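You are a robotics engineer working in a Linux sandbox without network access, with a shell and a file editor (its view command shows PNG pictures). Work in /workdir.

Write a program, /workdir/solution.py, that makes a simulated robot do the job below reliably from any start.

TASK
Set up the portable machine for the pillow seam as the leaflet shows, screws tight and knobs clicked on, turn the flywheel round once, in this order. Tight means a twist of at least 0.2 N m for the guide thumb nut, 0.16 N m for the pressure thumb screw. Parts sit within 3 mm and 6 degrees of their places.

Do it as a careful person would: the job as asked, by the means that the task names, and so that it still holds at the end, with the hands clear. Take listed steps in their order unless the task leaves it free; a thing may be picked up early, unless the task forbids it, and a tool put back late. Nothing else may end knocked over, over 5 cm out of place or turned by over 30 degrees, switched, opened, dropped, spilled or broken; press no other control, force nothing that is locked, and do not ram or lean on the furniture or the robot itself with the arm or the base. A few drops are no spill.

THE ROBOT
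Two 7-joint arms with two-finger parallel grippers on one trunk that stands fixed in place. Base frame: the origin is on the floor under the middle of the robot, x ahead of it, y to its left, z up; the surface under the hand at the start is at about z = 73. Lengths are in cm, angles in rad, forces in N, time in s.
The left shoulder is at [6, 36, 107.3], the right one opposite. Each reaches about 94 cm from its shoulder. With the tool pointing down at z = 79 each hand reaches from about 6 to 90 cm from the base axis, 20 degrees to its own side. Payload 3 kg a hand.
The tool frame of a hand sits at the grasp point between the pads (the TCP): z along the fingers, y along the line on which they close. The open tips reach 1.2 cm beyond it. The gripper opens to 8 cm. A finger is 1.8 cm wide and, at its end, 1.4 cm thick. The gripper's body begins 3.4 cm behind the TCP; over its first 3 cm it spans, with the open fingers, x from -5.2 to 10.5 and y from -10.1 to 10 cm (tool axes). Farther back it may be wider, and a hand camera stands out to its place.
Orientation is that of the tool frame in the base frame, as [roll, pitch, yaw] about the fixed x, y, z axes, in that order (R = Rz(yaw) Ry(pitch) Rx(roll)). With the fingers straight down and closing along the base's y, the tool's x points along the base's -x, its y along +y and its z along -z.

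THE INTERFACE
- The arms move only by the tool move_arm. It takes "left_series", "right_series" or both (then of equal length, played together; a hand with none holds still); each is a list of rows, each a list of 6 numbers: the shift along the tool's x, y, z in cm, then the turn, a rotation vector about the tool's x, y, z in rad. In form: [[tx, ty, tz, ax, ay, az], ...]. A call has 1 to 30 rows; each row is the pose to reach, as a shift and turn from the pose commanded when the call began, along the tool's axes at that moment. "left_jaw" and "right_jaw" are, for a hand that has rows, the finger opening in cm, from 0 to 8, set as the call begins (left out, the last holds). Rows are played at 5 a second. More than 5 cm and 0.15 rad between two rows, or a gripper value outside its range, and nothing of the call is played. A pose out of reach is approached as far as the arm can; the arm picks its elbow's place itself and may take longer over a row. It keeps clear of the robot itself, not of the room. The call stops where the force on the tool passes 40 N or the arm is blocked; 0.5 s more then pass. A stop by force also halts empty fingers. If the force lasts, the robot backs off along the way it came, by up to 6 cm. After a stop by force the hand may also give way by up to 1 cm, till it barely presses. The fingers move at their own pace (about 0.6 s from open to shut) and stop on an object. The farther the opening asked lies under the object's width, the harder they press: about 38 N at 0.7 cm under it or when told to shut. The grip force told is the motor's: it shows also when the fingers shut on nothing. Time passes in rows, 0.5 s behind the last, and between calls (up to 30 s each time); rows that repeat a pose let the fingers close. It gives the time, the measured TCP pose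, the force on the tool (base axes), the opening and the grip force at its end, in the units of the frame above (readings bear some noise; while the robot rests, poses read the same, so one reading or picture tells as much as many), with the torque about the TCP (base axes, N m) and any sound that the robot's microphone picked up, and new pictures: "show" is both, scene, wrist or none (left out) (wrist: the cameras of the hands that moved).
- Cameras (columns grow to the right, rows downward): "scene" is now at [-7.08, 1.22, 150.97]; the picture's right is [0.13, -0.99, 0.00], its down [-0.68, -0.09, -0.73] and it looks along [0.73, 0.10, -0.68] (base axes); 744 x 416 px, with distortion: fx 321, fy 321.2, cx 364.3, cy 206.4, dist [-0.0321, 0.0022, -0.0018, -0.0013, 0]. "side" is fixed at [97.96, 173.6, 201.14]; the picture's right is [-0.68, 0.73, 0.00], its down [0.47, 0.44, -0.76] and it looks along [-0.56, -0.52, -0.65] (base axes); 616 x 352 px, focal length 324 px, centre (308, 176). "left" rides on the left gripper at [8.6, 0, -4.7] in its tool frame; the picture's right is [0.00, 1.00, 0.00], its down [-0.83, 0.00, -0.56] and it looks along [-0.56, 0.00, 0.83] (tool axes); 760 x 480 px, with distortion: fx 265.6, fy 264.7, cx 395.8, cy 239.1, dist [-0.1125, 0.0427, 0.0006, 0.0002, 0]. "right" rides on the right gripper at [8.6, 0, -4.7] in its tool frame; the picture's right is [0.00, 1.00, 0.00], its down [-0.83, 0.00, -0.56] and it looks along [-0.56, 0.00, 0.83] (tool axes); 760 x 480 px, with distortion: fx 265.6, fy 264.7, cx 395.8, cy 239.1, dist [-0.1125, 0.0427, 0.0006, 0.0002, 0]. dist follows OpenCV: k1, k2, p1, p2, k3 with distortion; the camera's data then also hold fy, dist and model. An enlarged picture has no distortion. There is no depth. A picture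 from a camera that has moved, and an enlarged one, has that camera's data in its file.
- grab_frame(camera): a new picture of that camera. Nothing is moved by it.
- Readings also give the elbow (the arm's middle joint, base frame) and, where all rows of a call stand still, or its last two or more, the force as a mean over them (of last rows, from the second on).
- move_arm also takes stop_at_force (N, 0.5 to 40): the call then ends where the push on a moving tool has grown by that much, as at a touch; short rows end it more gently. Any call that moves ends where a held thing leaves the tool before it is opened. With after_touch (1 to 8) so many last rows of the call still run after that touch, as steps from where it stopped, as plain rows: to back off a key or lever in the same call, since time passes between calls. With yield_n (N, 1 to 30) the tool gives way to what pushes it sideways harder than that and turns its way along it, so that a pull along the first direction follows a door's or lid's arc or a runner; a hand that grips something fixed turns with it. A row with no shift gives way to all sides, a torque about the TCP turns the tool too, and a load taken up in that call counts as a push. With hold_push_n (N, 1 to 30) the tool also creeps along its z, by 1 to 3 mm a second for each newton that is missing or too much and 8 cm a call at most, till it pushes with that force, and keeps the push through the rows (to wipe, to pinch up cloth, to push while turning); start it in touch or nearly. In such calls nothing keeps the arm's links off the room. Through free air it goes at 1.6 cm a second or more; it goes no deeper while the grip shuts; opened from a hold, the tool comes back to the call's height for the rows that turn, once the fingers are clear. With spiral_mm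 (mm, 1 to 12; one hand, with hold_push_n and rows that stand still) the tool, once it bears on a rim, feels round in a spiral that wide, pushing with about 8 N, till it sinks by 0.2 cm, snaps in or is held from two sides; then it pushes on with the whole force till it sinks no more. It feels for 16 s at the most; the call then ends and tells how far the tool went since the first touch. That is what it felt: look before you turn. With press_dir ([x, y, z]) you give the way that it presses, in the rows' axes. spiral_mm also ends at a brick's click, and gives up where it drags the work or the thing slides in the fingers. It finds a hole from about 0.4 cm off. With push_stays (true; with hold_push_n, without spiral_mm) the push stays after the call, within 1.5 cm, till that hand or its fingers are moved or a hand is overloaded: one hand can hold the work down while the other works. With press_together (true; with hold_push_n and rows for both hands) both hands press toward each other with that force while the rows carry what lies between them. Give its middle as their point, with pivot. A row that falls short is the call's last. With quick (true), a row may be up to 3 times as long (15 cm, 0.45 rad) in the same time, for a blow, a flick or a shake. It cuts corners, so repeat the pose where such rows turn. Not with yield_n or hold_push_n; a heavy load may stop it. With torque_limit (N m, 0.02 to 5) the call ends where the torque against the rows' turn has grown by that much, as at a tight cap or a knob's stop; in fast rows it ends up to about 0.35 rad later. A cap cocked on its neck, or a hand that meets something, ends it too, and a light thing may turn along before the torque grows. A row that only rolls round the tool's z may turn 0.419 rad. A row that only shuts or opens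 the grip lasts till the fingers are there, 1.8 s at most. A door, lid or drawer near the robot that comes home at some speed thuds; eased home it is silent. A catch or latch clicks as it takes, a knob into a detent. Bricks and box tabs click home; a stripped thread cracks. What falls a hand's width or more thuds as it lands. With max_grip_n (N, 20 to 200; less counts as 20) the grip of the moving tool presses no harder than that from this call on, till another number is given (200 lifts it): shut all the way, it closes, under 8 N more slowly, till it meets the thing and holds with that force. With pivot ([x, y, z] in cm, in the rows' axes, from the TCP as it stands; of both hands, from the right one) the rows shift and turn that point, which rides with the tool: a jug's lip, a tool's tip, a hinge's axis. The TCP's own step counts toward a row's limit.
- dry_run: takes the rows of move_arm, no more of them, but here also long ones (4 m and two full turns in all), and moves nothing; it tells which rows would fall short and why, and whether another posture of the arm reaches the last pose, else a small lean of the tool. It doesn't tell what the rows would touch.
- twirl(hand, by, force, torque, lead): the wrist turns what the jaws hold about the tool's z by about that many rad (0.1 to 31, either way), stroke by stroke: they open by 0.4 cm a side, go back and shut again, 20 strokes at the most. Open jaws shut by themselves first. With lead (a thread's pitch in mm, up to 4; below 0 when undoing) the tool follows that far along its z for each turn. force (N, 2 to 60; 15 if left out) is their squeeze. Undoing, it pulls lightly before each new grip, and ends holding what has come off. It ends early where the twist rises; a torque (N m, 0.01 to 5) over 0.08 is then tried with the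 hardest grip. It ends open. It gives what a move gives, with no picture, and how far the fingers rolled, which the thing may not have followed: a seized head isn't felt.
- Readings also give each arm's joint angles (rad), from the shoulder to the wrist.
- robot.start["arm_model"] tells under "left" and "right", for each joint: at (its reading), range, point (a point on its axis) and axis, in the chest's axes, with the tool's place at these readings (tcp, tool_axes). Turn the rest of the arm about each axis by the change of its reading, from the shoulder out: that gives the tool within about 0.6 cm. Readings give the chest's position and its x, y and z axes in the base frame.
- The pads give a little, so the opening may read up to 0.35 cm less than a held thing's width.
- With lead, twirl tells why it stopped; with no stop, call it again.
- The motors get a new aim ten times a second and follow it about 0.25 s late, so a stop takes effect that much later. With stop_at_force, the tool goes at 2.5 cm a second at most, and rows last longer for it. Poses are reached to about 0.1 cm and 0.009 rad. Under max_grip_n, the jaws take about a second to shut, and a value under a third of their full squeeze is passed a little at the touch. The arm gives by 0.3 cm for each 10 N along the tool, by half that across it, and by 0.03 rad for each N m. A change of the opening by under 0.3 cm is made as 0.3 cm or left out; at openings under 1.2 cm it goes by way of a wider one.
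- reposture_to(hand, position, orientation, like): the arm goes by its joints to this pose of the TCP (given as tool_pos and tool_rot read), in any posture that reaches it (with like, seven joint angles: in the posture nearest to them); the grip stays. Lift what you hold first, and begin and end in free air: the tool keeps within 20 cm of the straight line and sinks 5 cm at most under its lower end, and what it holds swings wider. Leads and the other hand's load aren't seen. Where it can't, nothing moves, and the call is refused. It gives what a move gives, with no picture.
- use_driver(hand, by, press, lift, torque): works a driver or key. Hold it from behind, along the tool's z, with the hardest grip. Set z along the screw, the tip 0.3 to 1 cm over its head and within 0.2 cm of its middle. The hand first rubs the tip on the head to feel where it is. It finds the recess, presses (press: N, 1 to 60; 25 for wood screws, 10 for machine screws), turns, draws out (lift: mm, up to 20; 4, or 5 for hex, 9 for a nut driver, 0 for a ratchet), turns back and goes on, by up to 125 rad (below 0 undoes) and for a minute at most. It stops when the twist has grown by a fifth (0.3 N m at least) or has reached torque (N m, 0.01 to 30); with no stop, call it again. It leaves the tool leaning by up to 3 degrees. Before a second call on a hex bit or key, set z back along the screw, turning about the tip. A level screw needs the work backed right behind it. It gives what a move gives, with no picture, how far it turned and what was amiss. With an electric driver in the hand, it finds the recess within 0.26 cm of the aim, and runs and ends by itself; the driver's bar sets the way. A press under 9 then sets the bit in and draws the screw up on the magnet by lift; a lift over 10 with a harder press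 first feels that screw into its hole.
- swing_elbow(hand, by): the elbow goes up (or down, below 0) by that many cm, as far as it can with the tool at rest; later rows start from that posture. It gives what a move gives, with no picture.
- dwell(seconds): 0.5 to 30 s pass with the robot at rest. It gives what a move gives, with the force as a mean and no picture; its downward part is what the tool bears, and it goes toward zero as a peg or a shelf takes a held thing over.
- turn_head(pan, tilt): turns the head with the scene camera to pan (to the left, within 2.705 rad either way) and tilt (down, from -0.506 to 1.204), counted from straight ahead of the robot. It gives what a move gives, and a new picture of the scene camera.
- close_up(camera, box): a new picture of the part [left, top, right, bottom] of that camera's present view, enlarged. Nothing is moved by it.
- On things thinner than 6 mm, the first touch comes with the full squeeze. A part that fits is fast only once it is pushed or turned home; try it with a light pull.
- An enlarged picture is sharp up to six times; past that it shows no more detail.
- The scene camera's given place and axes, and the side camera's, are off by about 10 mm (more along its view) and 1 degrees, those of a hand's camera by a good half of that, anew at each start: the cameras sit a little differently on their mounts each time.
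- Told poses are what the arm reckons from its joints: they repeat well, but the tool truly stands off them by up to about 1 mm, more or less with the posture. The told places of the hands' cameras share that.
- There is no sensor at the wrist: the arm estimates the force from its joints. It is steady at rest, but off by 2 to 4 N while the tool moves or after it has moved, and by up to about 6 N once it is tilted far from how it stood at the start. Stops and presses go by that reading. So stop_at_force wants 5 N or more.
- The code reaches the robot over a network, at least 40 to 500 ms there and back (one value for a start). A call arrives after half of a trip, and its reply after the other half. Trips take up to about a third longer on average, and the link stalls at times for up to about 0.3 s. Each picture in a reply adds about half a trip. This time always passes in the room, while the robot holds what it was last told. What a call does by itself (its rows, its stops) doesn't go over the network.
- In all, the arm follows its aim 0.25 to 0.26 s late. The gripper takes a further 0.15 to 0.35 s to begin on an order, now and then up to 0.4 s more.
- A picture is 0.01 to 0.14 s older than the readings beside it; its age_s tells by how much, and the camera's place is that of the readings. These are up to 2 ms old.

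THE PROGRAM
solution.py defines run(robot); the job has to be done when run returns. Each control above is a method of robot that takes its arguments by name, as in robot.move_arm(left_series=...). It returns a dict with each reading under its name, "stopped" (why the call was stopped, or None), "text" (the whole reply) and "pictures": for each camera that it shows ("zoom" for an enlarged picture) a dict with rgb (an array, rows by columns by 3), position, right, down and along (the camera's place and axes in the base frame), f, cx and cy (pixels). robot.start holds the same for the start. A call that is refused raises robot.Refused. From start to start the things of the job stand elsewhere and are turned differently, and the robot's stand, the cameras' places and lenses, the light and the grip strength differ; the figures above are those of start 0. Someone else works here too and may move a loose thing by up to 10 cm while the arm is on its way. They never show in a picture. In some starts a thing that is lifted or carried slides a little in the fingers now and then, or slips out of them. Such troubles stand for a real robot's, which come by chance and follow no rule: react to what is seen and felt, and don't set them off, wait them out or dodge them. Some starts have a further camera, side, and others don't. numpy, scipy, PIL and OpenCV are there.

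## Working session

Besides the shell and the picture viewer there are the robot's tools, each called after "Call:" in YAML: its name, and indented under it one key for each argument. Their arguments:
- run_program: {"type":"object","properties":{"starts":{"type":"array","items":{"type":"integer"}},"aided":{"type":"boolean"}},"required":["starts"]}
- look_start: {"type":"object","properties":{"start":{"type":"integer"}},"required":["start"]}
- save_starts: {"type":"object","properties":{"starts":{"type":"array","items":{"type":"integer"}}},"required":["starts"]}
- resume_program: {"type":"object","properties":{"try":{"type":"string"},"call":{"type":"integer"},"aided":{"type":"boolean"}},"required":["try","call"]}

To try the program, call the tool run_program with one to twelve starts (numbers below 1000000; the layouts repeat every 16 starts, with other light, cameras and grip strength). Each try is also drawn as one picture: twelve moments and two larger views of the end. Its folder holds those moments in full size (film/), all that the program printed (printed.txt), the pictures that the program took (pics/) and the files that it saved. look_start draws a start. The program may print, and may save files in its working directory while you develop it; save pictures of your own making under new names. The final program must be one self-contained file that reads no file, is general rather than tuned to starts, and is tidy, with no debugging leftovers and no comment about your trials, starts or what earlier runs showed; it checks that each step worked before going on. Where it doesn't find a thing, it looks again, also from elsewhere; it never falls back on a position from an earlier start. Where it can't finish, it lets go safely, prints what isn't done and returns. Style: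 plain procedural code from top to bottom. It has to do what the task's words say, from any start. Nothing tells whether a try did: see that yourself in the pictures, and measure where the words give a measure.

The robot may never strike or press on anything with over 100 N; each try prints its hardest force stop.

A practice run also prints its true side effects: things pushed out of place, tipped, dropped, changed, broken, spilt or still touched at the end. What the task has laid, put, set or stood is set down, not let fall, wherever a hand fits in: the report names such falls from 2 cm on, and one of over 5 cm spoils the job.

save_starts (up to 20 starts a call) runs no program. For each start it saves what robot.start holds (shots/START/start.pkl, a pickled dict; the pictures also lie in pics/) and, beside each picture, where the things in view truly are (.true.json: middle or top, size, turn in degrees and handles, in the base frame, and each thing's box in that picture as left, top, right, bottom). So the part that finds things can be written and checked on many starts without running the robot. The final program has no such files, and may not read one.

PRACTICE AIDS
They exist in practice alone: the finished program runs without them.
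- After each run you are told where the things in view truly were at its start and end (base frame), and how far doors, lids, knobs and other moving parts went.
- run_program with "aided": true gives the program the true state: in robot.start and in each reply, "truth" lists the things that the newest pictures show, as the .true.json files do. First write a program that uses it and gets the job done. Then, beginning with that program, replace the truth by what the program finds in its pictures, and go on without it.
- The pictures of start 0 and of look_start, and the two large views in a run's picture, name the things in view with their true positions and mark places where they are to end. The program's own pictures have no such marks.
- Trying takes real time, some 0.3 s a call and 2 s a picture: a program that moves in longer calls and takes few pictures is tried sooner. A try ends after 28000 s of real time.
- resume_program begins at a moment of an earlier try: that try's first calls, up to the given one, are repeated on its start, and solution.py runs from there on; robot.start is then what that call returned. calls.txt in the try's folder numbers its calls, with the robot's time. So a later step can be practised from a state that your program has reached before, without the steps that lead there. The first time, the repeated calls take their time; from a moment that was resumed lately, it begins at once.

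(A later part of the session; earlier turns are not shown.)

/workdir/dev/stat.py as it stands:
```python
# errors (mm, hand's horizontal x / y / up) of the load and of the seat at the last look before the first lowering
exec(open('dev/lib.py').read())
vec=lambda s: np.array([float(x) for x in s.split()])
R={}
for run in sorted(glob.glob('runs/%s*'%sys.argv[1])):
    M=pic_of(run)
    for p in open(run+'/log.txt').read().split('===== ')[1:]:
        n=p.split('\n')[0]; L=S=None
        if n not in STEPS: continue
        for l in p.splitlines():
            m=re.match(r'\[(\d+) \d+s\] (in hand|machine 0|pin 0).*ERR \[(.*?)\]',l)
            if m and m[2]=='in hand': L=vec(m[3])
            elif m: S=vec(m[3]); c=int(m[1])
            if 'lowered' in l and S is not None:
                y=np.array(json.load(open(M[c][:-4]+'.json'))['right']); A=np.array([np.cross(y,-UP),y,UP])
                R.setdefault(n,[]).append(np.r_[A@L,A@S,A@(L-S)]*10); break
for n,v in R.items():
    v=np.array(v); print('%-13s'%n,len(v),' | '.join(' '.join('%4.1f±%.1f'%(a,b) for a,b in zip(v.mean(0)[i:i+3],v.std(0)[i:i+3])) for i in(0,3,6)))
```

```bash
cd /workdir; pkill -f t_plan; ls src; wc -l src/*; ls runs | tail -15; python3 dev/stat.py 041 2>&1 | tail -60
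```

```text
10_head.py
20_shapes.py
22_models.py
24_steps.py
30_camera.py
32_fit.py
34_find.py
40_arm.py
42_plan.py
50_move.py
52_survey.py
60_work.py
90_run.py
    90 src/10_head.py
   119 src/20_shapes.py
    86 src/22_models.py
    52 src/24_steps.py
    88 src/30_camera.py
    65 src/32_fit.py
   283 src/34_find.py
   148 src/40_arm.py
   328 src/42_plan.py
   150 src/50_move.py
    84 src/52_survey.py
   513 src/60_work.py
    54 src/90_run.py
  2060 total
038_start139
039_start129
040_start100
041_start144
041_start145
041_start148
041_start151
041_start152
041_start153
041_start154
041_start155
041_start156
041_start157
041_start158
041_start159
case          12  0.0±0.8  0.1±0.7  0.4±0.8 |  1.3±1.0  0.6±0.8 -0.8±0.7 | -1.3±0.8 -0.5±0.2  1.3±0.3
bobbin        12  0.1±1.1  0.3±0.7  0.5±0.8 |  1.1±1.0  0.6±0.7 -0.7±0.8 | -1.0±0.8 -0.3±0.4  1.2±0.4
plate         11 -0.2±0.7  0.1±1.0  0.5±1.1 |  0.8±0.6  0.4±1.0 -0.6±0.7 | -1.0±0.6 -0.3±0.3  1.1±0.8
cover         11 -0.2±1.0 -0.1±0.9  0.3±0.8 |  0.6±0.7  0.6±0.8 -0.7±0.6 | -0.7±0.9 -0.7±0.3  1.0±0.4
guide         11 -0.4±0.9 -0.4±0.8  0.3±1.1 |  1.0±0.9  0.5±0.9 -0.8±0.9 | -1.4±0.6 -0.9±0.5  1.0±0.5
nut           11  0.4±1.1  0.2±0.9  0.2±0.9 |  1.1±0.9  0.5±1.0 -0.6±0.8 | -0.7±1.1 -0.4±0.4  0.8±0.5
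extension     11  0.6±1.0  0.1±0.8  0.4±0.8 |  1.2±1.4  0.6±1.0 -0.5±1.0 | -0.6±1.0 -0.5±0.5  1.0±0.4
width knob    11  0.0±0.6  0.2±0.9  0.5±1.2 | -0.2±0.6  0.3±0.9 -0.2±1.1 |  0.3±0.4 -0.1±0.2  0.7±0.4
tension knob  11  0.4±0.6 -0.0±0.8  0.8±0.8 | -0.1±1.0 -0.2±1.0  0.3±0.6 |  0.4±1.1  0.2±0.7  0.5±0.3
screw         11  0.2±0.8  0.1±0.9  0.8±0.9 |  0.4±1.3  0.2±1.0  0.7±0.9 | -0.2±1.2 -0.1±0.4  0.0±0.4
spare bobbin  11 -0.4±0.8  0.3±0.5  0.3±1.0 |  0.0±0.9  0.5±0.8  0.3±0.7 | -0.4±1.0 -0.2±0.7 -0.1±0.5
pin           11 -0.8±0.9  0.2±0.8  0.1±0.7 | -0.1±0.8  0.1±0.8  0.4±0.9 | -0.7±0.6  0.1±0.3 -0.3±0.3
felt          11 -0.5±0.8 -0.4±0.6 -0.2±1.3 | -0.4±0.7 -0.2±0.9 -0.9±1.4 | -0.0±0.5 -0.1±0.5  0.7±0.7
spool         11 -0.9±0.8  0.1±0.7 -0.3±1.3 | -0.4±0.8  0.2±0.7 -0.7±0.8 | -0.5±0.5 -0.1±0.5  0.5±0.7
cap           11 -0.3±1.0 -0.2±0.8  0.3±1.3 |  0.2±0.9 -0.1±1.0 -0.1±0.7 | -0.5±1.2 -0.1±0.6  0.4±0.8
```

```bash
cd /workdir; cat src/60_work.py
```

```text
# ---------------------------------------------------------------- handling

def refit_machine(views, spot):
    """Corrects the machine's pose by what the views show of it, and of the knobs on it, round a spot."""
    machine, firm = now.poses["machine"], ["machine", *(name for name in now.fitted if "knob" in name)]
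    shapes = [shape for name in firm for shape in placed(SHAPES[name], inverse(machine) @ now.poses[name])]
    fits = [fit(shapes, machine, views, (0.5, 0.5, 0.05, 0.03, 0.03, 0.7), machine @ frame(spot), reaches, known_shapes(*firm), 9)
            for reaches in ((0.2, 0.12, 0.06), (0.5, 0.25, 0.12, 0.06))]
    pose, share = max(fits, key=lambda entry: entry[1])
    log("machine %.2f" % share, to_twist(inverse(machine @ frame(spot)) @ pose @ frame(spot)) * DEG, err("machine", pose, spot))  # DEBUG
    keep(views[-1:], "machine", pose)  # DEBUG
    if share < 0.3:
        raise Setback("the machine is not where it was", "machine")
    place_machine(pose)


def around(pose, radius):
    return pose[:3, 3] + radius * np.array(list(product((-1, 1), (-1, 1), (-0.3, 0.5))))


def refit_part(name, expected, views):
    """Corrects the pose of a part that the hand is coming down on, unless it is hidden by now."""
    if len(views) > 1 and in_sight(views[-1], carry(now.poses[name], skin(name)), known_shapes(name)).mean() < 0.25:
        return
    kept, new = fit_part(name, now.poses[name], views, FLAT), fit_resting(name, now.poses[name], views)
    pose = new[0] if new[1] > kept[1] + 0.08 else kept[0]
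    sure = agreement(name, pose, views[-1:])
    log("seen %.2f" % sure, pose[:3, 3] - now.poses[name][:3, 3], err(name, pose)); keep(views[-1:], name, pose)  # DEBUG
    if sure < 0.4 or length(pose[:3, 3] - expected[:3, 3]) > 1:
        raise Setback(f"the {name} is not where it was")
    now.poses[name] = kept_on_floor(name, pose)


def close_on(name, approach):
    """Comes down on a thing, looking at it on the way, and grips it."""
    hand, grip, views = approach.hand, inverse(approach.part) @ approach.tool, []
    offsets = approach.offsets or (4 * UP,)
    now.poses[name], now.aim = approach.part, approach.tool
    travel(hand, approach.top, approach.posture)
    go(hand, shifted(approach.tool, offsets[-1] + 7 * UP), jaw=approach.opening)
    for route in (offsets[::-1], [0.5 * UP], None):
        if name == "machine":
            views.append(look(hand))
            refit_machine(views, (*HANDLE.at, 20))
        else:
            views.append(look_at(hand, carry(now.poses[name], skin(name))))
            refit_part(name, approach.part, views)
        if route:
            now.way_back[hand] = [shifted(now.poses[name] @ grip, offset) for offset in offsets]
            go(hand, *[shifted(now.poses[name] @ grip, offset) for offset in route], stop_at_force=12)
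    settle(hand, shifted(now.poses[name] @ grip, 0.5 * UP))
    if not move(hand, shifted(tool(hand), -0.5 * UP), step=0.1, stop_at_force=8):
        go(hand, shifted(tool(hand), 0.05 * UP))
    now.handled.add(name)
    now.load = grip_part(name, now.poses[name], approach)
    del now.poses[name]


def grip_part(name, pose, approach):
    """Shuts the fingers on the thing at this pose, and returns it as a load."""
    set_jaw(approach.hand, 0, {"machine": HARDEST, "felt": 20}.get(name, 40))
    held = inverse(tool(approach.hand)) @ pose
    held[1, 3] -= (held @ inverse(approach.part) @ approach.tool)[1, 3]
    load = SimpleNamespace(name=name, hand=approach.hand, held=held, width=approach.width, opening=approach.opening,
                           stays=False, troubles=0)
    log("gripped", opening(load.hand), approach.width)  # DEBUG
    if not holds(load):
        set_jaw(load.hand, max(load.opening, opening(load.hand) + 2))
        raise Setback(f"the fingers missed the {name}")
    return load


def holds(load):
    return abs(opening(load.hand) + 0.1 - load.width) < 0.35


def check_grip():
    if not holds(now.load):
        raise Setback(f"the {now.load.name} is not in the fingers")


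def load_pose():
    return tool(now.load.hand) @ now.load.held


def refit_load(view):
    """Looks how the part now sits in the fingers. Returns how sure that is.

    One view tells little about depth, so only a clear slide counts.
    """
    check_grip()
    load, view = now.load, SimpleNamespace(**{**vars(view), "load": []})
    axes, others = frame(view.tool[:3, 3], yaw_of(view.tool @ frame(yaw=90))), known_shapes(load.name)
    firm = fit(SHAPES[load.name], load_pose(), [view], (0.005, 0.02, 0.1, 2, 0.003, 0.003), axes, (0.3, 0.15, 0.08), others)
    slid = fit(SHAPES[load.name], load_pose(), [view], (0.005, 0.5, 0.5, 10, 0.003, 0.003), axes, (0.8, 0.5, 0.3, 0.15, 0.08), others)
    pose, sure = slid if slid[1] > firm[1] + 0.1 else firm
    log("in hand %.2f %.2f" % (firm[1], slid[1]), to_twist(inverse(view.tool) @ pose @ inverse(load.held))[::2] * DEG[::2], err(load.name, pose)); keep([view], load.name, pose)  # DEBUG
    load.held = inverse(view.tool) @ pose
    return sure


def let_go(wider=None):
    load = now.load
    now.poses[load.name] = load_pose()
    set_jaw(load.hand, wider or load.opening)
    now.load = None


def lower(pose, axis=UP):
    """Lowers the load gently along an axis toward a pose, till it bears on something. Returns how far above the pose it is."""
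    hand = now.load.hand
    depth = load_pose()[2, 3] - pose[2, 3] + 0.15
    move(hand, shifted(tool(hand), -depth * axis), step=0.18, stop_at_force=7)
    log("lowered", load_pose()[:3, 3] - pose[:3, 3], now.readings[hand + "_ft_force"], err(now.load.name, load_pose()))  # DEBUG
    return load_pose()[2, 3] - pose[2, 3]


def carry_to(approach, height):
    """Carries the load to this height over the approach's way in, keeping it low if the arm's posture allows."""
    withdraw(approach.hand)
    offsets, now.aim = (0 * UP, *approach.offsets), approach.tool
    way_in = [shifted(approach.tool, offset) for offset in (offsets[-1] + height * UP, *offsets[::-1])]
    route = low_route(way_in)
    log("route", None if route is None else (route[[0, -1], 2, 3] - now.table, len(route)))  # DEBUG
    if route is None:
        travel(approach.hand, approach.top, approach.posture)
    else:
        go(approach.hand, *route, step=2.6)
    go(approach.hand, way_in[0], step=3)
    log("posture", joints(approach.hand), follow(approach.hand, way_in[:1] * 3, approach.posture)[0][-1])  # DEBUG


def set_down(approach):
    hand, name = approach.hand, now.load.name
    carry_to(approach, 3)
    refit_load(look_at(hand, carry(load_pose(), skin(name))))
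    go(hand, shifted(approach.part @ inverse(now.load.held), 0.7 * UP), stop_at_force=12)
    lower(approach.part)
    let_go(approach.opening)
    now.poses[name] = approach.part


def lift_load():
    withdraw(now.load.hand)
    refit_load(look_at(now.load.hand, carry(load_pose(), skin(now.load.name))))


def move_machine():
    """Turns the machine so that its front faces the robot, unless it stands well as it is."""
    last, shut_in = choose_machine_place()
    if np.allclose(last, now.poses["machine"]):
        return
    for name in shut_in:
        now.subject = name
        take, put = plan_fetch(name, last)
        close_on(name, take)
        lift_load()
        set_down(put)
    now.subject = "machine"
    take, path = plan_machine_move(last, TRAVEL) or (None, None)
    if not take:
        raise Setback("there is no room to turn the machine")
    log("machine to", last[:3, 3], yaw_of(last), path[0, 2, 3] - now.table)  # DEBUG
    close_on("machine", take)
    del now.way_back[take.hand]
    tools = path @ inverse(now.load.held)
    go(take.hand, shifted(tool(take.hand), (tools[0, 2, 3] - take.tool[2, 3]) * UP), step=0.5)
    check_grip()
    go(take.hand, *shifted(tools, tool(take.hand)[:3, 3] - tools[0, :3, 3]), step=1.5, turn_rad=0.09)
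    check_grip()
    move(take.hand, shifted(tool(take.hand), (last[2, 3] - path[0, 2, 3]) * UP), step=0.3)
    let_go(8)
    now.poses["machine"] = frame((*now.poses["machine"][:2, 3], now.table), yaw_of(now.poses["machine"]))
    views = []
    for _ in range(2):
        go(take.hand, shifted(tool(take.hand), 7.5 * UP))
        views.append(look(take.hand))
    now.poses["machine"], share = fit(SHAPES["machine"], now.poses["machine"], views, (1, 1, 0.05, 0.01, 0.01, 3), None, (1.0, 0.5, 0.25))
    log("machine set %.2f" % share, err("machine"))  # DEBUG
    if share < 0.3:
        raise Setback("the machine is not where it was set")


def refit_pin(views):
    """The pose of the spool pin, which may lean a little, going also by what is on it."""
    foot, stack = seat_of("pin"), [name for name in ("pin", *ON_PIN) if name in now.fitted]
    shapes = [shape for name in stack for shape in placed(SHAPES[name], inverse(foot) @ seat_of(name))]
    pose, sure = fit(shapes, foot, views, (0.1, 0.1, 0.1, 2, 2, 0.01), None, (0.5, 0.25, 0.12, 0.06), known_shapes(*stack))
    log("pin %.2f" % sure, to_twist(inverse(foot) @ pose) * DEG, err("pin", pose)); keep(views[-1:], "pin", pose)  # DEBUG
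    if sure < 0.2:
        raise Setback("the pin does not stand in its place")
    return pose


def line_up(target, views):
    """Looks at the load and its seat, which is target in the machine's frame.

    Returns the load's pose just over the seat, and the axis along which it then goes down.
    """
    name, hand, way = now.load.name, now.load.hand, STEPS[now.load.name]
    views.append(look_at(hand, np.vstack([carry(load_pose(), skin(name)), around(seat_of(name), 3.2)])))
    if refit_load(views[-1]) < 0.5 or length(to_twist(now.load.held @ now.load.grip)[3:]) > 0.3:
        raise Setback(f"the {name} has turned in the fingers")
    refit_machine(views, way.seat)
    pose, axis = now.poses["machine"] @ target, UP
    if name in ON_PIN:
        pin = refit_pin(views)
        pose[:3, 3], axis = carry(pin, np.subtract(way.seat, STEPS["pin"].seat)), pin[:3, 2]
    return shifted(pose, way.rise * axis), axis


def aim_for(pose):
    """The tool's pose that puts the load at this one. A round part's small lean is left as it is."""
    load = now.load
    exact = pose @ inverse(load.held)
    if is_round(load.name) and length(to_twist(inverse(exact) @ load.planned)[3:]) < 0.1:
        return shifted(load.planned, pose[:3, 3] - (load.planned @ load.held)[:3, 3])
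    return exact


def hover(pose):
    """Brings the load exactly to a pose."""
    hand = now.load.hand
    go(hand, aim_for(pose), stop_at_force=10)
    settle(hand, shifted(tool(hand), pose[:3, 3] - load_pose()[:3, 3]))


def press(force, **options):
    """Presses the load straight down and eases off again."""
    hand = now.load.hand
    move(hand, *[tool(hand)] * 8, hold_push_n=force, press_dir=(-UP @ tool(hand)[:3, :3]).tolist(), **options)
    log("pressed", force, load_pose()[:3, 3] - seat_of(now.load.name)[:3, 3], now.readings[hand + "_ft_force"], (now.readings["stopped"] or "")[29:55], [l[-22:] for l in now.readings["text"].splitlines() if not l.startswith(("left", "right", "chest", "head", "time", "truth", "stop"))], on_machine(now.load.name))  # DEBUG
    ease(hand)


def send_home(axis):
    """Lowers the load onto its seat, feeling for it if need be. Returns whether it got there.

    A push fit is then pressed till it clicks, and a threaded part lightly onto the start of its thread.
    """
    way = STEPS[now.load.name]
    end = shifted(seat_of(now.load.name), way.sinks * UP)
    gap = lower(end, axis)
    if gap > way.short and way.feel:
        press(8, spiral_mm=3.5)
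        gap = lower(end, axis)
    if gap > max(way.short, 0.22):
        return False
    if way.push or way.runs:
        press(way.push or 6)
    return not way.push or now.load.name in now.clicked


def side_view(pose):
    """The tool's pose turned about the load, so that the camera sees the seat from the side; if there is room for it."""
    load, shapes = now.load, obstacles()
    pivot = frame((pose @ load.held)[:3, 3])
    for yaw in (65, -65, 40, -40):
        path = np.array([pivot @ frame(yaw=part * yaw) @ inverse(pivot) @ pose for part in np.linspace(0, 1, 7)])
        postures, margin = follow(load.hand, path, joints(load.hand))
        if margin > 0.2 and min(np.min(hand_room(path, load.opening, shapes)), *forearm_room(load.hand, postures, shapes)) > 1.5:
            return [path[-1]]
    return []


def seat(approach):
    """Carries the load to its seat, lines it up by sight and sends it home."""
    name, hand, way = now.load.name, approach.hand, STEPS[now.load.name]
    target = inverse(now.poses["machine"]) @ shifted(approach.part, -way.sinks * UP)
    now.load.planned, now.load.grip = approach.tool, inverse(approach.part) @ approach.tool
    axes, level = now.poses["machine"][:3, :3], unit(approach.tool[:3, :3].T * (1, 1, 0))
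    aside = axes @ way.away - way.peek * level[2]
    now.clicked.discard(name)
    carry_to(approach, way.overview)
    over = shifted(now.poses["machine"] @ target, way.rise * UP)
    for trial in TRIALS:
        high, views = shifted(aim_for(over), aside + way.overview * UP), []
        for station in [*(() if any(way.away) else side_view(high)), high, None]:
            go(hand, *([shifted(aim_for(over), aside + UP)] if station is None else [high, station]), step=3)
            over, axis = line_up(target, views)
        now.way_back[hand] = [shifted(aim_for(over), axes[:, :count] @ way.away[:count]) for count in range(4)]
        go(hand, *now.way_back[hand][::-1], stop_at_force=10)
        over, axis = line_up(target, views)
        hover(shifted(over, trial @ level[:2]))
        now.load.stays = send_home(axis) or not move(hand, aim_for(over), step=0.5, stop_at_force=14)
        if now.load.stays:
            return
        withdraw(hand)
    raise Setback(f"the {name} does not go home")


def release_twist(hand, width):
    """Opens the fingers with the arm at rest. Returns the clockwise twist, in N m, that they had held."""
    held = now.readings[hand + "_ft_torque"][2]
    set_jaw(hand, width, HARDEST)
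    return held - now.readings[hand + "_ft_torque"][2]


def tighten_nut(hand):
    """Runs the nut down in strokes with a leaning hand, as the machine's arm leaves no room for an upright one.

    Near the end of the thread the strokes get shorter, for a deeper and steeper grip.
    """
    axis, proofs = frame(tool(hand)[:3, 3]), 0
    move(hand, axis @ frame(yaw=-20) @ inverse(axis) @ tool(hand), torque_limit=0.5)
    set_jaw(hand, 3.3)
    for _ in range(90):
        near_end = now.run_down > NUT_TURNS * 360
        yaws, tilt, tip, pace = ((20, -15), 21, -0.3, 0.06) if near_end else ((38, -22), 31, -0.05, 0.13)
        first, last = (seat_of("nut") @ make_grip(0, (0, 0), 90 + yaw, tilt, tip)[0] for yaw in yaws)
        go(hand, first, turn_rad=0.145)
        set_jaw(hand, 0, HARDEST)
        check_grip()
        through = move(hand, last, turn_rad=pace, torque_limit=0.5) or "torque" not in now.readings["stopped"]
        twist = release_twist(hand, 3.3)
        log("stroke %.2f" % twist, now.readings[hand + "_ft_force"], on_machine("nut"), TRUTH and TRUTH["machine"]["centre"], TRUTH and TRUTH["machine"]["yaw"], through)  # DEBUG
        now.run_down += yaws[0] - yaws[1]
        proofs += near_end and (twist > TIGHT["nut"] + 0.04 or not through)
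        if proofs == 4:
            return
    raise Setback("the nut does not come tight")


def tighten_screw(hand):
    """Twirls the screw down. If the fingers slip short of the twist first asked for, a smaller margin will do."""
    for margin in (0.09, 0.09, 0.09, 0.07, 0.05, 0.04, 0.03):
        reply = call("twirl", hand=hand, by=31, lead=1, torque=TIGHT["screw"] + margin, force=20)
        log([l for l in reply["text"].splitlines() if not l.startswith(("left", "right", "chest", "head", "time", "truth"))], reply[hand + "_ft_torque"], on_machine("screw"))  # DEBUG
        if "torque" in (reply["stopped"] or ""):
            return
        if "nothing" in (reply["stopped"] or ""):
            break
    raise Setback("the screw does not come tight")


def fasten():
    """Tightens the load on its seat if it has a thread, lets go of it and looks whether it sits well."""
    name, hand, way = now.load.name, now.load.hand, STEPS[now.load.name]
    if name == "nut":
        tighten_nut(hand)
    if name == "screw":
        tighten_screw(hand)
    let_go()
    way_back = now.way_back.pop(hand)
    go(hand, shifted(tool(hand), (way.rise + 0.3) * UP), step=1)
    views = [look_at(hand, carry(seat_of(name), skin(name)))]
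    go(hand, *way_back[1:], shifted(way_back[-1], way.overview * UP), step=2)
    views.append(look_at(hand, np.vstack([carry(seat_of(name), skin(name)), around(seat_of(name), 3.2)])))
    refit_machine(views[1:], way.seat)
    home = shifted(seat_of(name), -way.runs * UP)
    pose, sure = fit(SHAPES[name], home, views, (0.12, 0.12, 0.4, 5, 5, 5), None, (0.4, 0.2, 0.1, 0.08), known_shapes(name))
    log("SEATED", name, "%.2f" % sure, to_twist(inverse(home) @ pose) * DEG, "true", on_machine(name)); keep(views, name, pose)  # DEBUG
    if sure < 0.2 or not is_seated(name, pose):
        raise Setback(f"the {name} does not sit in its place")
    if way.push and name not in now.clicked:
        raise Setback(f"the {name} has not clicked")


def wheel_mark(view):
    """The angle of the pale mark on the flywheel's face, from the top toward the front."""
    angles = np.arange(0, 360, 2)
    spokes = np.c_[0 * angles, -np.sin(np.radians(angles)), np.cos(np.radians(angles))]
    points = np.add(WHEEL, (1.15, 0, 0)) + spokes * np.reshape([1.4, 1.7, 2.0, 2.3], (-1, 1, 1))
    red = np.median(sample(view.image, project(view, carry(now.poses["machine"], points)))[..., 0], 0)
    peak = np.mean([np.roll(red, n) for n in range(-2, 3)], 0) - np.maximum(np.roll(red, 8), np.roll(red, -8))
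    return angles[peak.argmax()]


def turn_flywheel():
    """Takes the flywheel by its rim and turns its top toward the front in strokes, till its mark has come round.

    The hand gives way as it turns, so that it does not drag the machine about.
    """
    approach = plan_flywheel()
    if not approach:
        raise Setback("no hand reaches the flywheel")
    hand, now.aim, views, rolled = approach.hand, approach.tool, [], STROKE
    park(hand)
    travel(hand, approach.top, approach.posture)
    for part in (1, 0.5, 0):
        go(hand, shifted(now.poses["machine"] @ approach.first, part * approach.out), jaw=8, stop_at_force=12)
        now.way_back[hand] = [shifted(now.poses["machine"] @ approach.first, approach.out)]
        views.append(look_at(hand, around(now.poses["machine"] @ approach.first, 5)))
        refit_machine(views, WHEEL)
    first = now.poses["machine"] @ approach.first
    now.mark = wheel_mark(views[-1]) if now.mark is None else now.mark
    for _ in range(8):
        mark = wheel_mark(look_at(hand, around(tool(hand), 4)))
        gained = (mark - now.mark + 120) % 360 - 120
        log("wheel", mark, now.turned + gained, now.readings[hand + "_ft_force"], now.readings[hand + "_ft_torque"])  # DEBUG
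        if not -25 < gained < rolled + 35:
            raise Setback("the mark on the flywheel can't be followed")
        now.turned, now.mark = now.turned + gained, mark
        if now.turned >= 363:
            return rise(hand)
        set_jaw(hand, 0, 25)
        if abs(opening(hand) - 6.15) > 0.4:
            set_jaw(hand, 8)
            raise Setback("the fingers missed the flywheel")
        rolled = min(STROKE, 372 - now.turned)
        move(hand, tool(hand) @ frame(yaw=-rolled), turn_rad=0.1, torque_limit=0.9, yield_n=4)
        log("turned", opening(hand), now.readings[hand + "_ft_force"], tool(hand)[:3, 3] - first[:3, 3], err("machine", None, WHEEL))  # DEBUG
        set_jaw(hand, 8)
        go(hand, shifted(first, np.clip(tool(hand)[:3, 3] - first[:3, 3], -0.5, 0.5)))
    raise Setback("the flywheel does not turn round")


def hand_over(give, receive):
    """Passes the load to the other hand in the air."""
    name, grip, views = now.load.name, inverse(receive.part) @ receive.tool, []
    carry_to(give, 0)
    swing_to(receive.hand, receive.top, receive.posture)
    now.way_back = {way.hand: [shifted(way.tool, way.offsets[0])] for way in (give, receive)}
    go(give.hand, give.part @ inverse(now.load.held), step=2)
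    pose, giver = load_pose(), placed(hand_shapes(give.width), tool(give.hand))
    for back in (16, 6, 2.5):
        go(receive.hand, pose @ grip @ frame(-back * UP), jaw=receive.opening, step=2.5)
        views.append(look_at(receive.hand, carry(pose, skin(name))))
        pose, sure = fit(SHAPES[name], pose, views, (0.25, 0.25, 0.25, 2, 2, 2), None, (0.5, 0.25, 0.12), giver)
        log("offered %.2f" % sure, pose[:3, 3] - load_pose()[:3, 3], err(name, pose)); keep(views[-1:], name, pose)  # DEBUG
    if sure < 0.25:
        raise Setback(f"the {name} is not where the {give.hand} hand should hold it")
    go(receive.hand, pose @ grip, step=0.3, stop_at_force=10)
    taken = grip_part(name, pose, receive)
    log("both", now.readings["left_ft_force"], now.readings["right_ft_force"])  # DEBUG
    set_jaw(give.hand, give.opening)
    now.load = taken
    withdraw(give.hand)
    withdraw(receive.hand)
    park(give.hand)


def set_upright(name):
    """Stands a part up again. A round one on its side is tipped up by one hand; others pass from hand to hand."""
    if is_round(name) and now.poses[name][2, 2] > -0.5:
        take, put = plan_move(name, all_round_grips(name), leans=(0, 12))
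        log("plan up", name, descr(take), descr(put))  # DEBUG
        close_on(name, take)
        lift_load()
    else:
        take, give, receive = plan_handover(name)
        log("plan over", name, descr(take), descr(give), descr(receive))  # DEBUG
        close_on(name, take)
        lift_load()
        hand_over(give, receive)
        put = plan_put_aside()
    set_down(put)
    find_again(name)


def take_at_seat(name):
    """Grips a part that is on its seat but not yet fast, and pushes it home if it is a push fit."""
    takes = seat_approaches(name, seating_grips(name), now.poses[name][2, 3] - seat_of(name)[2, 3])
    if not takes:
        raise Setback(f"no hand reaches the {name}")
    close_on(name, max(takes.values(), key=lambda take: take.merit))
    now.load.stays = True
    if STEPS[name].push:
        press(STEPS[name].push + 6)
        now.clicked.add(name)


def bring_to_seat(name):
    """Does the next thing that a part needs on its way to its seat. Returns whether it is then fast there."""
    way, pose = STEPS[name], now.poses[name]
    if is_seated(name, pose):
        if way.push or way.runs:
            take_at_seat(name)
            fasten()
        return True
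    if pose[2, 2] < 0.7 and name != "pin":
        set_upright(name)
        return False
    take, put, direct = plan_transfer(name)
    log("plan", name, descr(take), descr(put), direct)  # DEBUG
    close_on(name, take)
    lift_load()
    if direct:
        seat(put)
        fasten()
    else:
        set_down(put)
    return direct


def mount(name):
    if not any(bring_to_seat(name) for _ in range(5)):
        raise Setback(f"no grip on the {name} suits its place")
    now.poses[name] = shifted(seat_of(name), -STEPS[name].runs * UP)
    now.fitted.append(name)


def free_hands():
    """Sets down whatever is held, unless it is on its seat, and takes the hands up.

    A load that can't be brought to a free spot is set down where it is.
    """
    load = now.load
    if load and holds(load) and not load.stays:
        load.troubles += 1
        if load.name == "machine":
            move(load.hand, shifted(tool(load.hand), (now.table - load_pose()[2, 3]) * UP), step=0.3)
        elif load.troubles > 2:
            lower(frame((now.table - 3) * UP))
        else:
            park(other(load.hand))
            set_down(plan_put_aside())
    if now.load:
        let_go()
    for hand in HANDS:
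        rise(hand)
```

```bash
cd /workdir; cat src/10_head.py src/24_steps.py src/50_move.py src/52_survey.py src/90_run.py
```

```text
"""Sets up the portable sewing machine for the pillow seam, as the leaflet shows.

Lengths are in cm and angles in degrees unless a name says otherwise. A pose is a 4 x 4 matrix.
"""
from functools import cache
from itertools import combinations, compress, product
from types import SimpleNamespace

import cv2
import numpy as np
from scipy.optimize import least_squares
from scipy.spatial import cKDTree
from scipy.spatial.transform import Rotation

HANDS = ("left", "right")
UP = np.array([0.0, 0.0, 1.0])

# What the program knows at present; run() fills it in.
now = SimpleNamespace()


class Setback(Exception):
    """A step did not go as planned. A second argument, "machine", says that the machine has to be found anew."""


# ---------------------------------------------------------------- poses

def frame(position=(0, 0, 0), yaw=0, pitch=0, roll=0):
    pose = np.eye(4)
    pose[:3, :3] = Rotation.from_euler("xyz", [roll, pitch, yaw], degrees=True).as_matrix()
    pose[:3, 3] = position
    return pose


def pointing_down(position, yaw=0, tilt=0):
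    """A tool pose. The camera looks toward yaw, and tilt swings the fingertips that way."""
    return frame(position, yaw, 180 - tilt)


def from_twist(twist):
    pose = np.eye(4)
    pose[:3, :3] = Rotation.from_rotvec(twist[3:]).as_matrix()
    pose[:3, 3] = twist[:3]
    return pose


def to_twist(pose):
    return np.r_[pose[:3, 3], Rotation.from_matrix(pose[:3, :3]).as_rotvec()]


def inverse(pose):
    return np.linalg.inv(pose)


def carry(pose, points):
    return (pose[:3, :3] @ np.reshape(points, (-1, 3)).T + pose[:3, 3:]).T.reshape(np.shape(points))


def shifted(pose, offset):
    pose = pose.copy()
    pose[..., :3, 3] += offset
    return pose


def yaw_of(pose):
    return np.degrees(np.arctan2(pose[1, 0], pose[0, 0]))


def angles_of(pose):
    """Roll, pitch and yaw in rad."""
    yaw = yaw_of(pose)
    rest = frame(yaw=-yaw) @ pose
    return np.array([np.arctan2(-rest[1, 2], rest[1, 1]), np.arctan2(-rest[2, 0], rest[0, 0]), np.radians(yaw)])


def length(vectors):
    return np.sqrt(np.einsum("...i,...i", vectors, vectors))


def unit(vectors):
    return vectors / (length(vectors)[..., None] + 1e-12)


def between(first, last, step, turn_rad):
    """Evenly spaced poses after first, up to last."""
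    twist = to_twist(inverse(first) @ last)
    count = int(np.ceil(max(length(twist[:3]) / step, length(twist[3:]) / turn_rad, 1)))
    return [first @ from_twist(twist * (i + 1) / count) for i in range(count)]


def step(seat, width, tips, tilts=(0,), at=(0, 0), rise=1.2, away=(0, 0, 0), sinks=0.0, short=0.22, feel=True,
         push=0, runs=0.0, peek=0.0, facing=90, other=None):
    """How a part is held and fitted.

    seat: its foot on the machine. width: across the grip. tips: heights of the fingertips over its foot, the best
    first. tilts: leans of the hand that fit in at the seat. at: the spot between the fingers. rise: the height over
    the seat at which it clears what it goes on. away: whence it is brought there. sinks: how far it slides home by
    itself once the fingers have met the machine. short: how much higher it may stop and yet have found its seat.
    feel: whether it may be rubbed about to find it. push: the force that clicks it home. runs: how far it runs down
    its thread. peek: how far the hand draws back to see past it. facing: the hand's yaw on it. other: width, at,
    facing and tip of a further grip.
    """
    overview = 7 if any(away) else 3.5      # from this much higher the seat is looked at
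    return SimpleNamespace(**locals())


FRONT = (0, -5, 1)
STEPS = {
    "case": step((*WELL, 3.95), 3.4, (0.8,), (34,), rise=1.7, away=FRONT, sinks=0.55, short=0.5, feel=False),
    "bobbin": step((*WELL, 4.1), 2.04, (0.6,), (34,), rise=1.55, away=FRONT, sinks=0.6, short=0.3),
    "plate": step((-9.34, -1.55, 5.3), 5.6, (-0.1, 0.08), (34, 31), (0, -1.9), 0.78, (-1.2, -6, 0), 0.1),
    "cover": step((*WELL, 5.3), 2.14, (0.98,), (34,), rise=0.85, away=FRONT),
    "guide": step((-4.85, -2.64, 5.3), 4.45, (0.15,), (22, 30), (0.92, -2.2), 2.95, FRONT, 0.55, other=(2.72, (1.0, -2.2), 0, 0.15)),
    "nut": step((*STUD, 6.8), 2.56, (0.3,), (28,), rise=1.45, away=FRONT, runs=0.5),
    "extension": step((-15.6, 0, 1.5), 4.26, (3.1,), (20, 28), (0, -2.0), 4.2, (-2, -4, 0), 1.2),
    "width knob": step((*WIDTH, 20.5), 3.16, (0.25,), (0, 15), short=0.55, push=28),
    "tension knob": step((*TENSION, 20.5), 3.16, (0.25,), (0, 15), short=0.55, push=28),
    "screw": step((*PRESSURE, 21.33), 2.56, (0.35,), rise=0.8, short=0.14, runs=0.78),
    "spare bobbin": step((*WINDER, 20.8), 2.04, (0.1,), (0, 15), rise=2.0),
    "pin": step((*STUB, 20.5), 0.6, (2.9,), (0, 15, 25), short=0.68, push=28, other=(2.36, (0, 0), 90, 0.15)),
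    "felt": step((*STUB, 21.65), 3.18, (-0.4, 0.08), (-35, -40), rise=6.2, short=4.5, feel=False, peek=3.3),
    "spool": step((*STUB, 22.03), 2.6, (2.9,), (0, 15), rise=5.8, short=1.0),
    "cap": step((*STUB, 26.55), 2.92, (0.2,), (0, 15), rise=1.3, short=0.4, feel=False, push=28),
}
ON_PIN = ("felt", "spool", "cap")
STANDS = [(x, -4.8, 5.3) for x in (4, 7, 1.5)]    # places on the bed where the pin is stood up; the hand's camera hangs in front
SEARCH_ORDER = ("extension", "spool", "cap", "width knob", "tension knob", "felt", "spare bobbin", "case", "cover", "plate",
                "guide", "bobbin", "pin", "nut", "screw")    # the plainest to see first
REVERSIBLE = ("bobbin", "spare bobbin", "felt", "spool")    # either end may be up
HANDLE = step(None, 6.18, (17.1,), (0, 12, -12), (4.5, 1.9), facing=0)    # the machine is carried by its arm
# Where a part is tried on its seat, one after the other: toward the hand's camera, and sideways.
TRIALS = (-0.05, 0), (-0.2, 0), (0.12, 0), (-0.05, 0.13), (-0.05, -0.13), (-0.35, 0)
NUT_TURNS = 6    # the length of the nut's thread
TIGHT = {"nut": 0.2, "screw": 0.16}    # N m
HARDEST = 200   # no limit to the grip
GIVE = (0.015, 0.015, 0.028)    # how far the arm gives for each newton
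SLACK = 0.7     # the fingers open at least this much wider than a part
STROKE = 93     # the flywheel is turned by this much with one grip
PARKED = {"left": (32, 64), "right": (36, -34)}    # where a hand waits while the other works
TRAVEL = 34     # the hands cross the table at this height


# ---------------------------------------------------------------- moving and looking

def call(control, **arguments):
    reply = getattr(now.robot, control)(**arguments)
    now.calls += 1  # DEBUG
    if "left_tool_pos" in reply:
        note_readings(reply)
        if now.load and "snap" in (reply.get("heard") or ""):
            now.clicked.add(now.load.name)
        if control != "move_arm" and reply.get("stopped"): log("!! stop", control, reply["stopped"][:90])  # DEBUG
        if reply.get("heard") or [k for k in reply if "reach" in k or "leant" in k]: log("!!", control, reply.get("heard"), [k for k in reply if "reach" in k or "leant" in k])  # DEBUG
    return reply


def note_readings(reply):
    now.readings = reply
    for hand in HANDS:
        roll, pitch, yaw = np.degrees(reply[hand + "_tool_rot"])
        now.tools[hand] = frame(reply[hand + "_tool_pos"], yaw, pitch, roll) @ now.tool_error[hand]


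def tool(hand):
    return now.tools[hand]


def joints(hand):
    return np.array(now.readings[hand + "_joint angles"])


def opening(hand):
    return now.readings[hand + "_grip_width"]


def move(hand, *poses, step=4.0, turn_rad=0.13, jaw=None, **options):
    """Moves the tool through the poses. Returns whether it got there without a stop."""
    start, told = tool(hand), inverse(now.tool_error[hand])
    path = [pose for first, last in zip((start,) + poses, poses) for pose in between(first, last, step, turn_rad)]
    path += [poses[-1]] * 2
    if jaw is not None:
        options[hand + "_jaw"] = float(np.clip(jaw, 0, 8))
    while path:
        rows, path = path[:30], path[30:]
        options[hand + "_series"] = [to_twist(inverse(start @ told) @ pose @ told).tolist() for pose in rows]
        if call("move_arm", **options)["stopped"]:
            log("stopped", now.readings["stopped"][11:60], now.readings[hand + "_ft_force"], "short by", rows[-1][:3, 3] - tool(hand)[:3, 3])  # DEBUG
            return False
        start = rows[-1]
    return True


def go(hand, *poses, **options):
    if not move(hand, *poses, **options):
        raise Setback(f"the {hand} hand met something on its way")


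def settle(hand, pose):
    """Takes out what is left between the tool's position and that of the pose."""
    for _ in range(3):
        left = pose[:3, 3] - tool(hand)[:3, 3]
        if length(left) > 0.035:
            go(hand, shifted(tool(hand), left))


def ease(hand):
    """Gives way to whatever still pushes on the tool."""
    force = np.array(now.readings[hand + "_ft_force"])
    if length(force) > 8:
        move(hand, shifted(tool(hand), force * GIVE))


def set_jaw(hand, width, force=40):
    """A stop by force halts the fingers, so the order is then given again."""
    if not any(move(hand, *[tool(hand)] * 3, jaw=width, max_grip_n=force) for _ in range(3)):
        raise Setback(f"the {hand} fingers are held up")


def withdraw(hand):
    """Takes the hand back out the way it came."""
    if hand in now.way_back:
        go(hand, *now.way_back.pop(hand), step=1.2)


def rise(hand):
    withdraw(hand)
    if height_of(tool(hand)) < TRAVEL - 3:
        go(hand, *way_up(hand), step=3)


def reposture(hand, pose, posture):
    try:
        return call("reposture_to", hand=hand, position=pose[:3, 3].tolist(), like=posture.tolist(),
                    orientation=angles_of(pose).tolist())
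    except now.robot.Refused:
        log("reposture refused", np.array(now.readings[hand + "_joint angles"]), posture)  # DEBUG
        return None


def swing_to(hand, pose, posture=None):
    """Takes the arm over the table, by its joints, to a pose at the travel height."""
    rise(hand)
    posture = postures_for(hand, pose[None])[0] if posture is None else posture
    if not reposture(hand, pose, posture):
        path = arm_frames(hand, np.linspace(joints(hand), posture, 10)[1:-1])[0]
        path[:, 2, 3] = np.maximum(path[:, 2, 3], pose[2, 3])
        go(hand, *path, pose)
        reposture(hand, pose, posture)
    if abs(now.readings[hand + "_joint angles"] - posture).max() > 0.15: log("swing off", now.readings[hand + "_joint angles"], posture, now.readings["stopped"])  # DEBUG
    if length(tool(hand)[:3, 3] - pose[:3, 3]) > 2:
        raise Setback(f"the {hand} hand met something on its way")


def park(hand):
    pose = pointing_down((*PARKED[hand], now.table + TRAVEL))
    if length(tool(hand)[:3, 3] - pose[:3, 3]) > 2:
        swing_to(hand, pose)


def travel(hand, pose, posture=None):
    park(other(hand))
    swing_to(hand, pose, posture)


def look(hand, box=None):
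    reply = call("close_up", camera=hand, box=box) if box else call("grab_frame", camera=hand)
    view = make_view(reply["pictures"]["zoom" if box else hand], hand, round(opening(hand), 1))
    view.tool = now.tools[hand] = view.told @ inverse(now.first[hand].mount) @ now.tool_error[hand]
    if now.load and now.load.hand == hand:
        view.load = placed(solids(now.load.name), now.load.held)
    return view


def look_at(hand, points):
    """An enlarged view of the points."""
    first = now.first[hand]
    seen = carry(inverse(tool(hand) @ first.mount @ now.mount_error[hand]), points)
    slopes = np.clip(seen[:, :2] / np.maximum(seen[:, 2:], 1), -1.5, 1.5)
    pixels = cv2.projectPoints(np.c_[slopes, np.ones(len(seen))], np.zeros(3), np.zeros(3), first.lens, first.dist)[0][:, 0]
    half = first.size / 2 * np.clip(np.max((np.ptp(pixels, axis=0) + 24) / first.size), 0.22, 1)
    centre = np.clip((pixels.min(0) + pixels.max(0)) / 2, half, first.size - half)
    return look(hand, np.r_[centre - half, centre + half].astype(int).tolist())


def look_all_round(hand):
    """A whole view and four enlarged ones that tile it."""
    call("dwell", seconds=0.5)
    width, height = now.first[hand].size
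    return [look(hand)] + [look(hand, [int(x * width), int(y * height), int((x + 0.4) * width), int((y + 0.4) * height)])
                           for x, y in product((0.12, 0.52), (0, 0.29))]


def look_over_bench(hand):
    """Views of the hand's half of the bench from five stations."""
    stations, side = [], 1 if hand == "left" else -1
    for x, y, yaw, tilt in ((56, 7, -20, -5), (62, 19, 70, -10), (68, 27, 0, -30), (62, 36, -80, 0), (52, 35, 0, 5)):
        travel(hand, pointing_down((x, 5 + side * y, now.table + TRAVEL + (2 if now.fitted else -1)), side * yaw, tilt))
        stations.append(look_all_round(hand))
    return stations


def search(name, stations, places, fallen, least):
    """Notes the part's pose if the stations' views show it at least that surely."""
    whole, tiles = [views[0] for views in stations], sum([views[1:] for views in stations], [])
    pose, sure = find_part(name, whole, tiles, places, fallen)
    log("found", name, "%.2f" % sure, err(name, pose))  # DEBUG
    if sure > least:
        now.poses[name] = pose
    return sure > least


def lowest_level(heights):
    """The lowest height that many spots share."""
    company = np.sum(abs(heights[:, None] - heights) < 0.15, 1)
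    lowest = heights[company > 0.3 * company.max()].min()
    return np.median(heights[abs(heights - lowest) < 0.4])


def survey():
    """Looks over the whole bench with both hands, calibrates their cameras and finds everything."""
    stations, spots = [], []
    for hand in HANDS:
        own = look_over_bench(hand)
        spots.append(calibrate(hand, [views[1:] for views in own]))
        balance_colours(hand, [views[0] for views in own])
        stations += own
    spots, whole = np.vstack(spots), [views[0] for views in stations]
    now.table = lowest_level(spots[abs(spots[:, 2] - now.table) < 2.5, 2])
    log("table", now.table, [to_twist(now.mount_error[h]) for h in HANDS])  # DEBUG
    for name in ("machine", "mat", *TRAYS, "basket"):
        pose, sure = find_large(name, whole)
        log("found", name, "%.2f" % sure, err(name, pose))  # DEBUG
        if sure > 0.25:
            now.poses[name] = pose
        elif name in ("machine", "mat"):
            raise Setback(f"the {name} is nowhere to be seen")
    now.poses["wall"] = now.poses["mat"]
    now.poses["leaflet"] = find_leaflet(spots)
    for least, name in product((0.7, 0.5), SEARCH_ORDER):
        if name not in now.poses:
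            search(name, stations, grid(*BENCH, 0.3), False, least)
    for hand in HANDS:
        centre_tool(hand, [view for view in whole if view.hand == hand])


def find_again(name):
    """Looks for a thing round where it was last seen, and then all over the bench."""
    stations, last = [], now.poses.get(name)
    if last is not None and name != "machine":
        x, y = now.poses.pop(name)[:2, 3]
        hand, places = HANDS[int(y < 0)], grid((x - 18, x + 18), (y - 18, y + 18), 0.3)
        for dx, dy, yaw in ((0, 7, 0), (0, -7, 0), (8, 0, 40), (-8, 0, -40)):
            station = np.clip(x + dx, 42, 70), max(y + dy, now.poses["mat"][1, 3] - 64), now.table + TRAVEL
            travel(hand, pointing_down(station, yaw, -15))
            set_jaw(hand, 8)
            stations.append(look_all_round(hand))
            if len(stations) > 1 and search(name, stations, places, name in now.handled, 0.7):
                return
    for hand in HANDS:
        stations += look_over_bench(hand)
    if name == "machine":
        pose, sure = find_large(name, [views[0] for views in stations])
        if sure > 0.25:
            return place_machine(pose)
    elif search(name, stations, grid(*BENCH, 0.3), True, 0.5):
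        return
    raise Setback(f"the {name} is nowhere to be seen")


def place_machine(pose):
    """Notes the machine's pose, and with it those of the parts on it."""
    change = pose @ inverse(now.poses["machine"])
    for name in ("machine", *now.fitted):
        now.poses[name] = change @ now.poses[name]


# ---------------------------------------------------------------- the job

def begin(robot):
    vars(now).update(robot=robot, tools={}, table=73.0, poses={}, load=None, first={}, way_back={},
                     fitted=[], handled=set(), clicked=set(), subject=None, aim=None, failed=[], run_down=0, mark=None, turned=0,
                     mount_error=dict.fromkeys(HANDS, frame()), tool_error=dict.fromkeys(HANDS, frame()),
                     wood=dict.fromkeys(HANDS, np.zeros(3)))
    note_readings(robot.start)
    now.arms = {hand: read_arm(robot.start, hand) for hand in HANDS}
    for hand in HANDS:
        picture = robot.start["pictures"][hand]
        view = make_view(picture, hand, 8)
        now.first[hand] = SimpleNamespace(mount=inverse(tool(hand)) @ view.told, lens=view.lens,
                                          dist=np.array(picture.get("dist", [0.0] * 5)), size=np.array(view.image.shape[1::-1]))


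def carry_out(task):
    """Does one step of the job. After a setback it frees the hands, looks again and tries anew. Returns whether it worked."""
    part = now.subject = task if task in STEPS else None
    lost, now.aim, now.failed = None if part in now.poses else part, None, []
    for _ in range(10):
        try:
            free_hands()
            if lost:
                find_again(lost)
            now.subject = part
            {"survey": survey, "machine": move_machine, "flywheel": turn_flywheel}.get(task, lambda: mount(task))()
            return True
        except (Setback, now.robot.Refused) as setback:
            print(f"{task}: {setback.args[0]}")
            log("SETBACK", setback)  # DEBUG
            now.failed += [now.aim] * (now.aim is not None)
            now.aim = None
            lost = "machine" if "machine" in setback.args else now.subject or lost
    return False


def run(robot):
    if not restore(robot): begin(robot)  # DEBUG
    # FINAL begin(robot)
    tasks = ["survey", "machine", *STEPS, "flywheel"]
    # FINAL while tasks and carry_out(tasks[0]):
    while tasks and (checkpoint(tasks[0]) or carry_out(tasks[0])):  # DEBUG
        del tasks[0]
    try:
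        free_hands()
        for hand in HANDS:
            park(hand)
    except (Setback, robot.Refused) as setback:
        print(f"The hands are not clear: {setback.args[0]}")
    print(f"Not done: {', '.join(tasks)}." if tasks else "The machine is set up and its flywheel turned round once.")
    final_look()  # DEBUG
```

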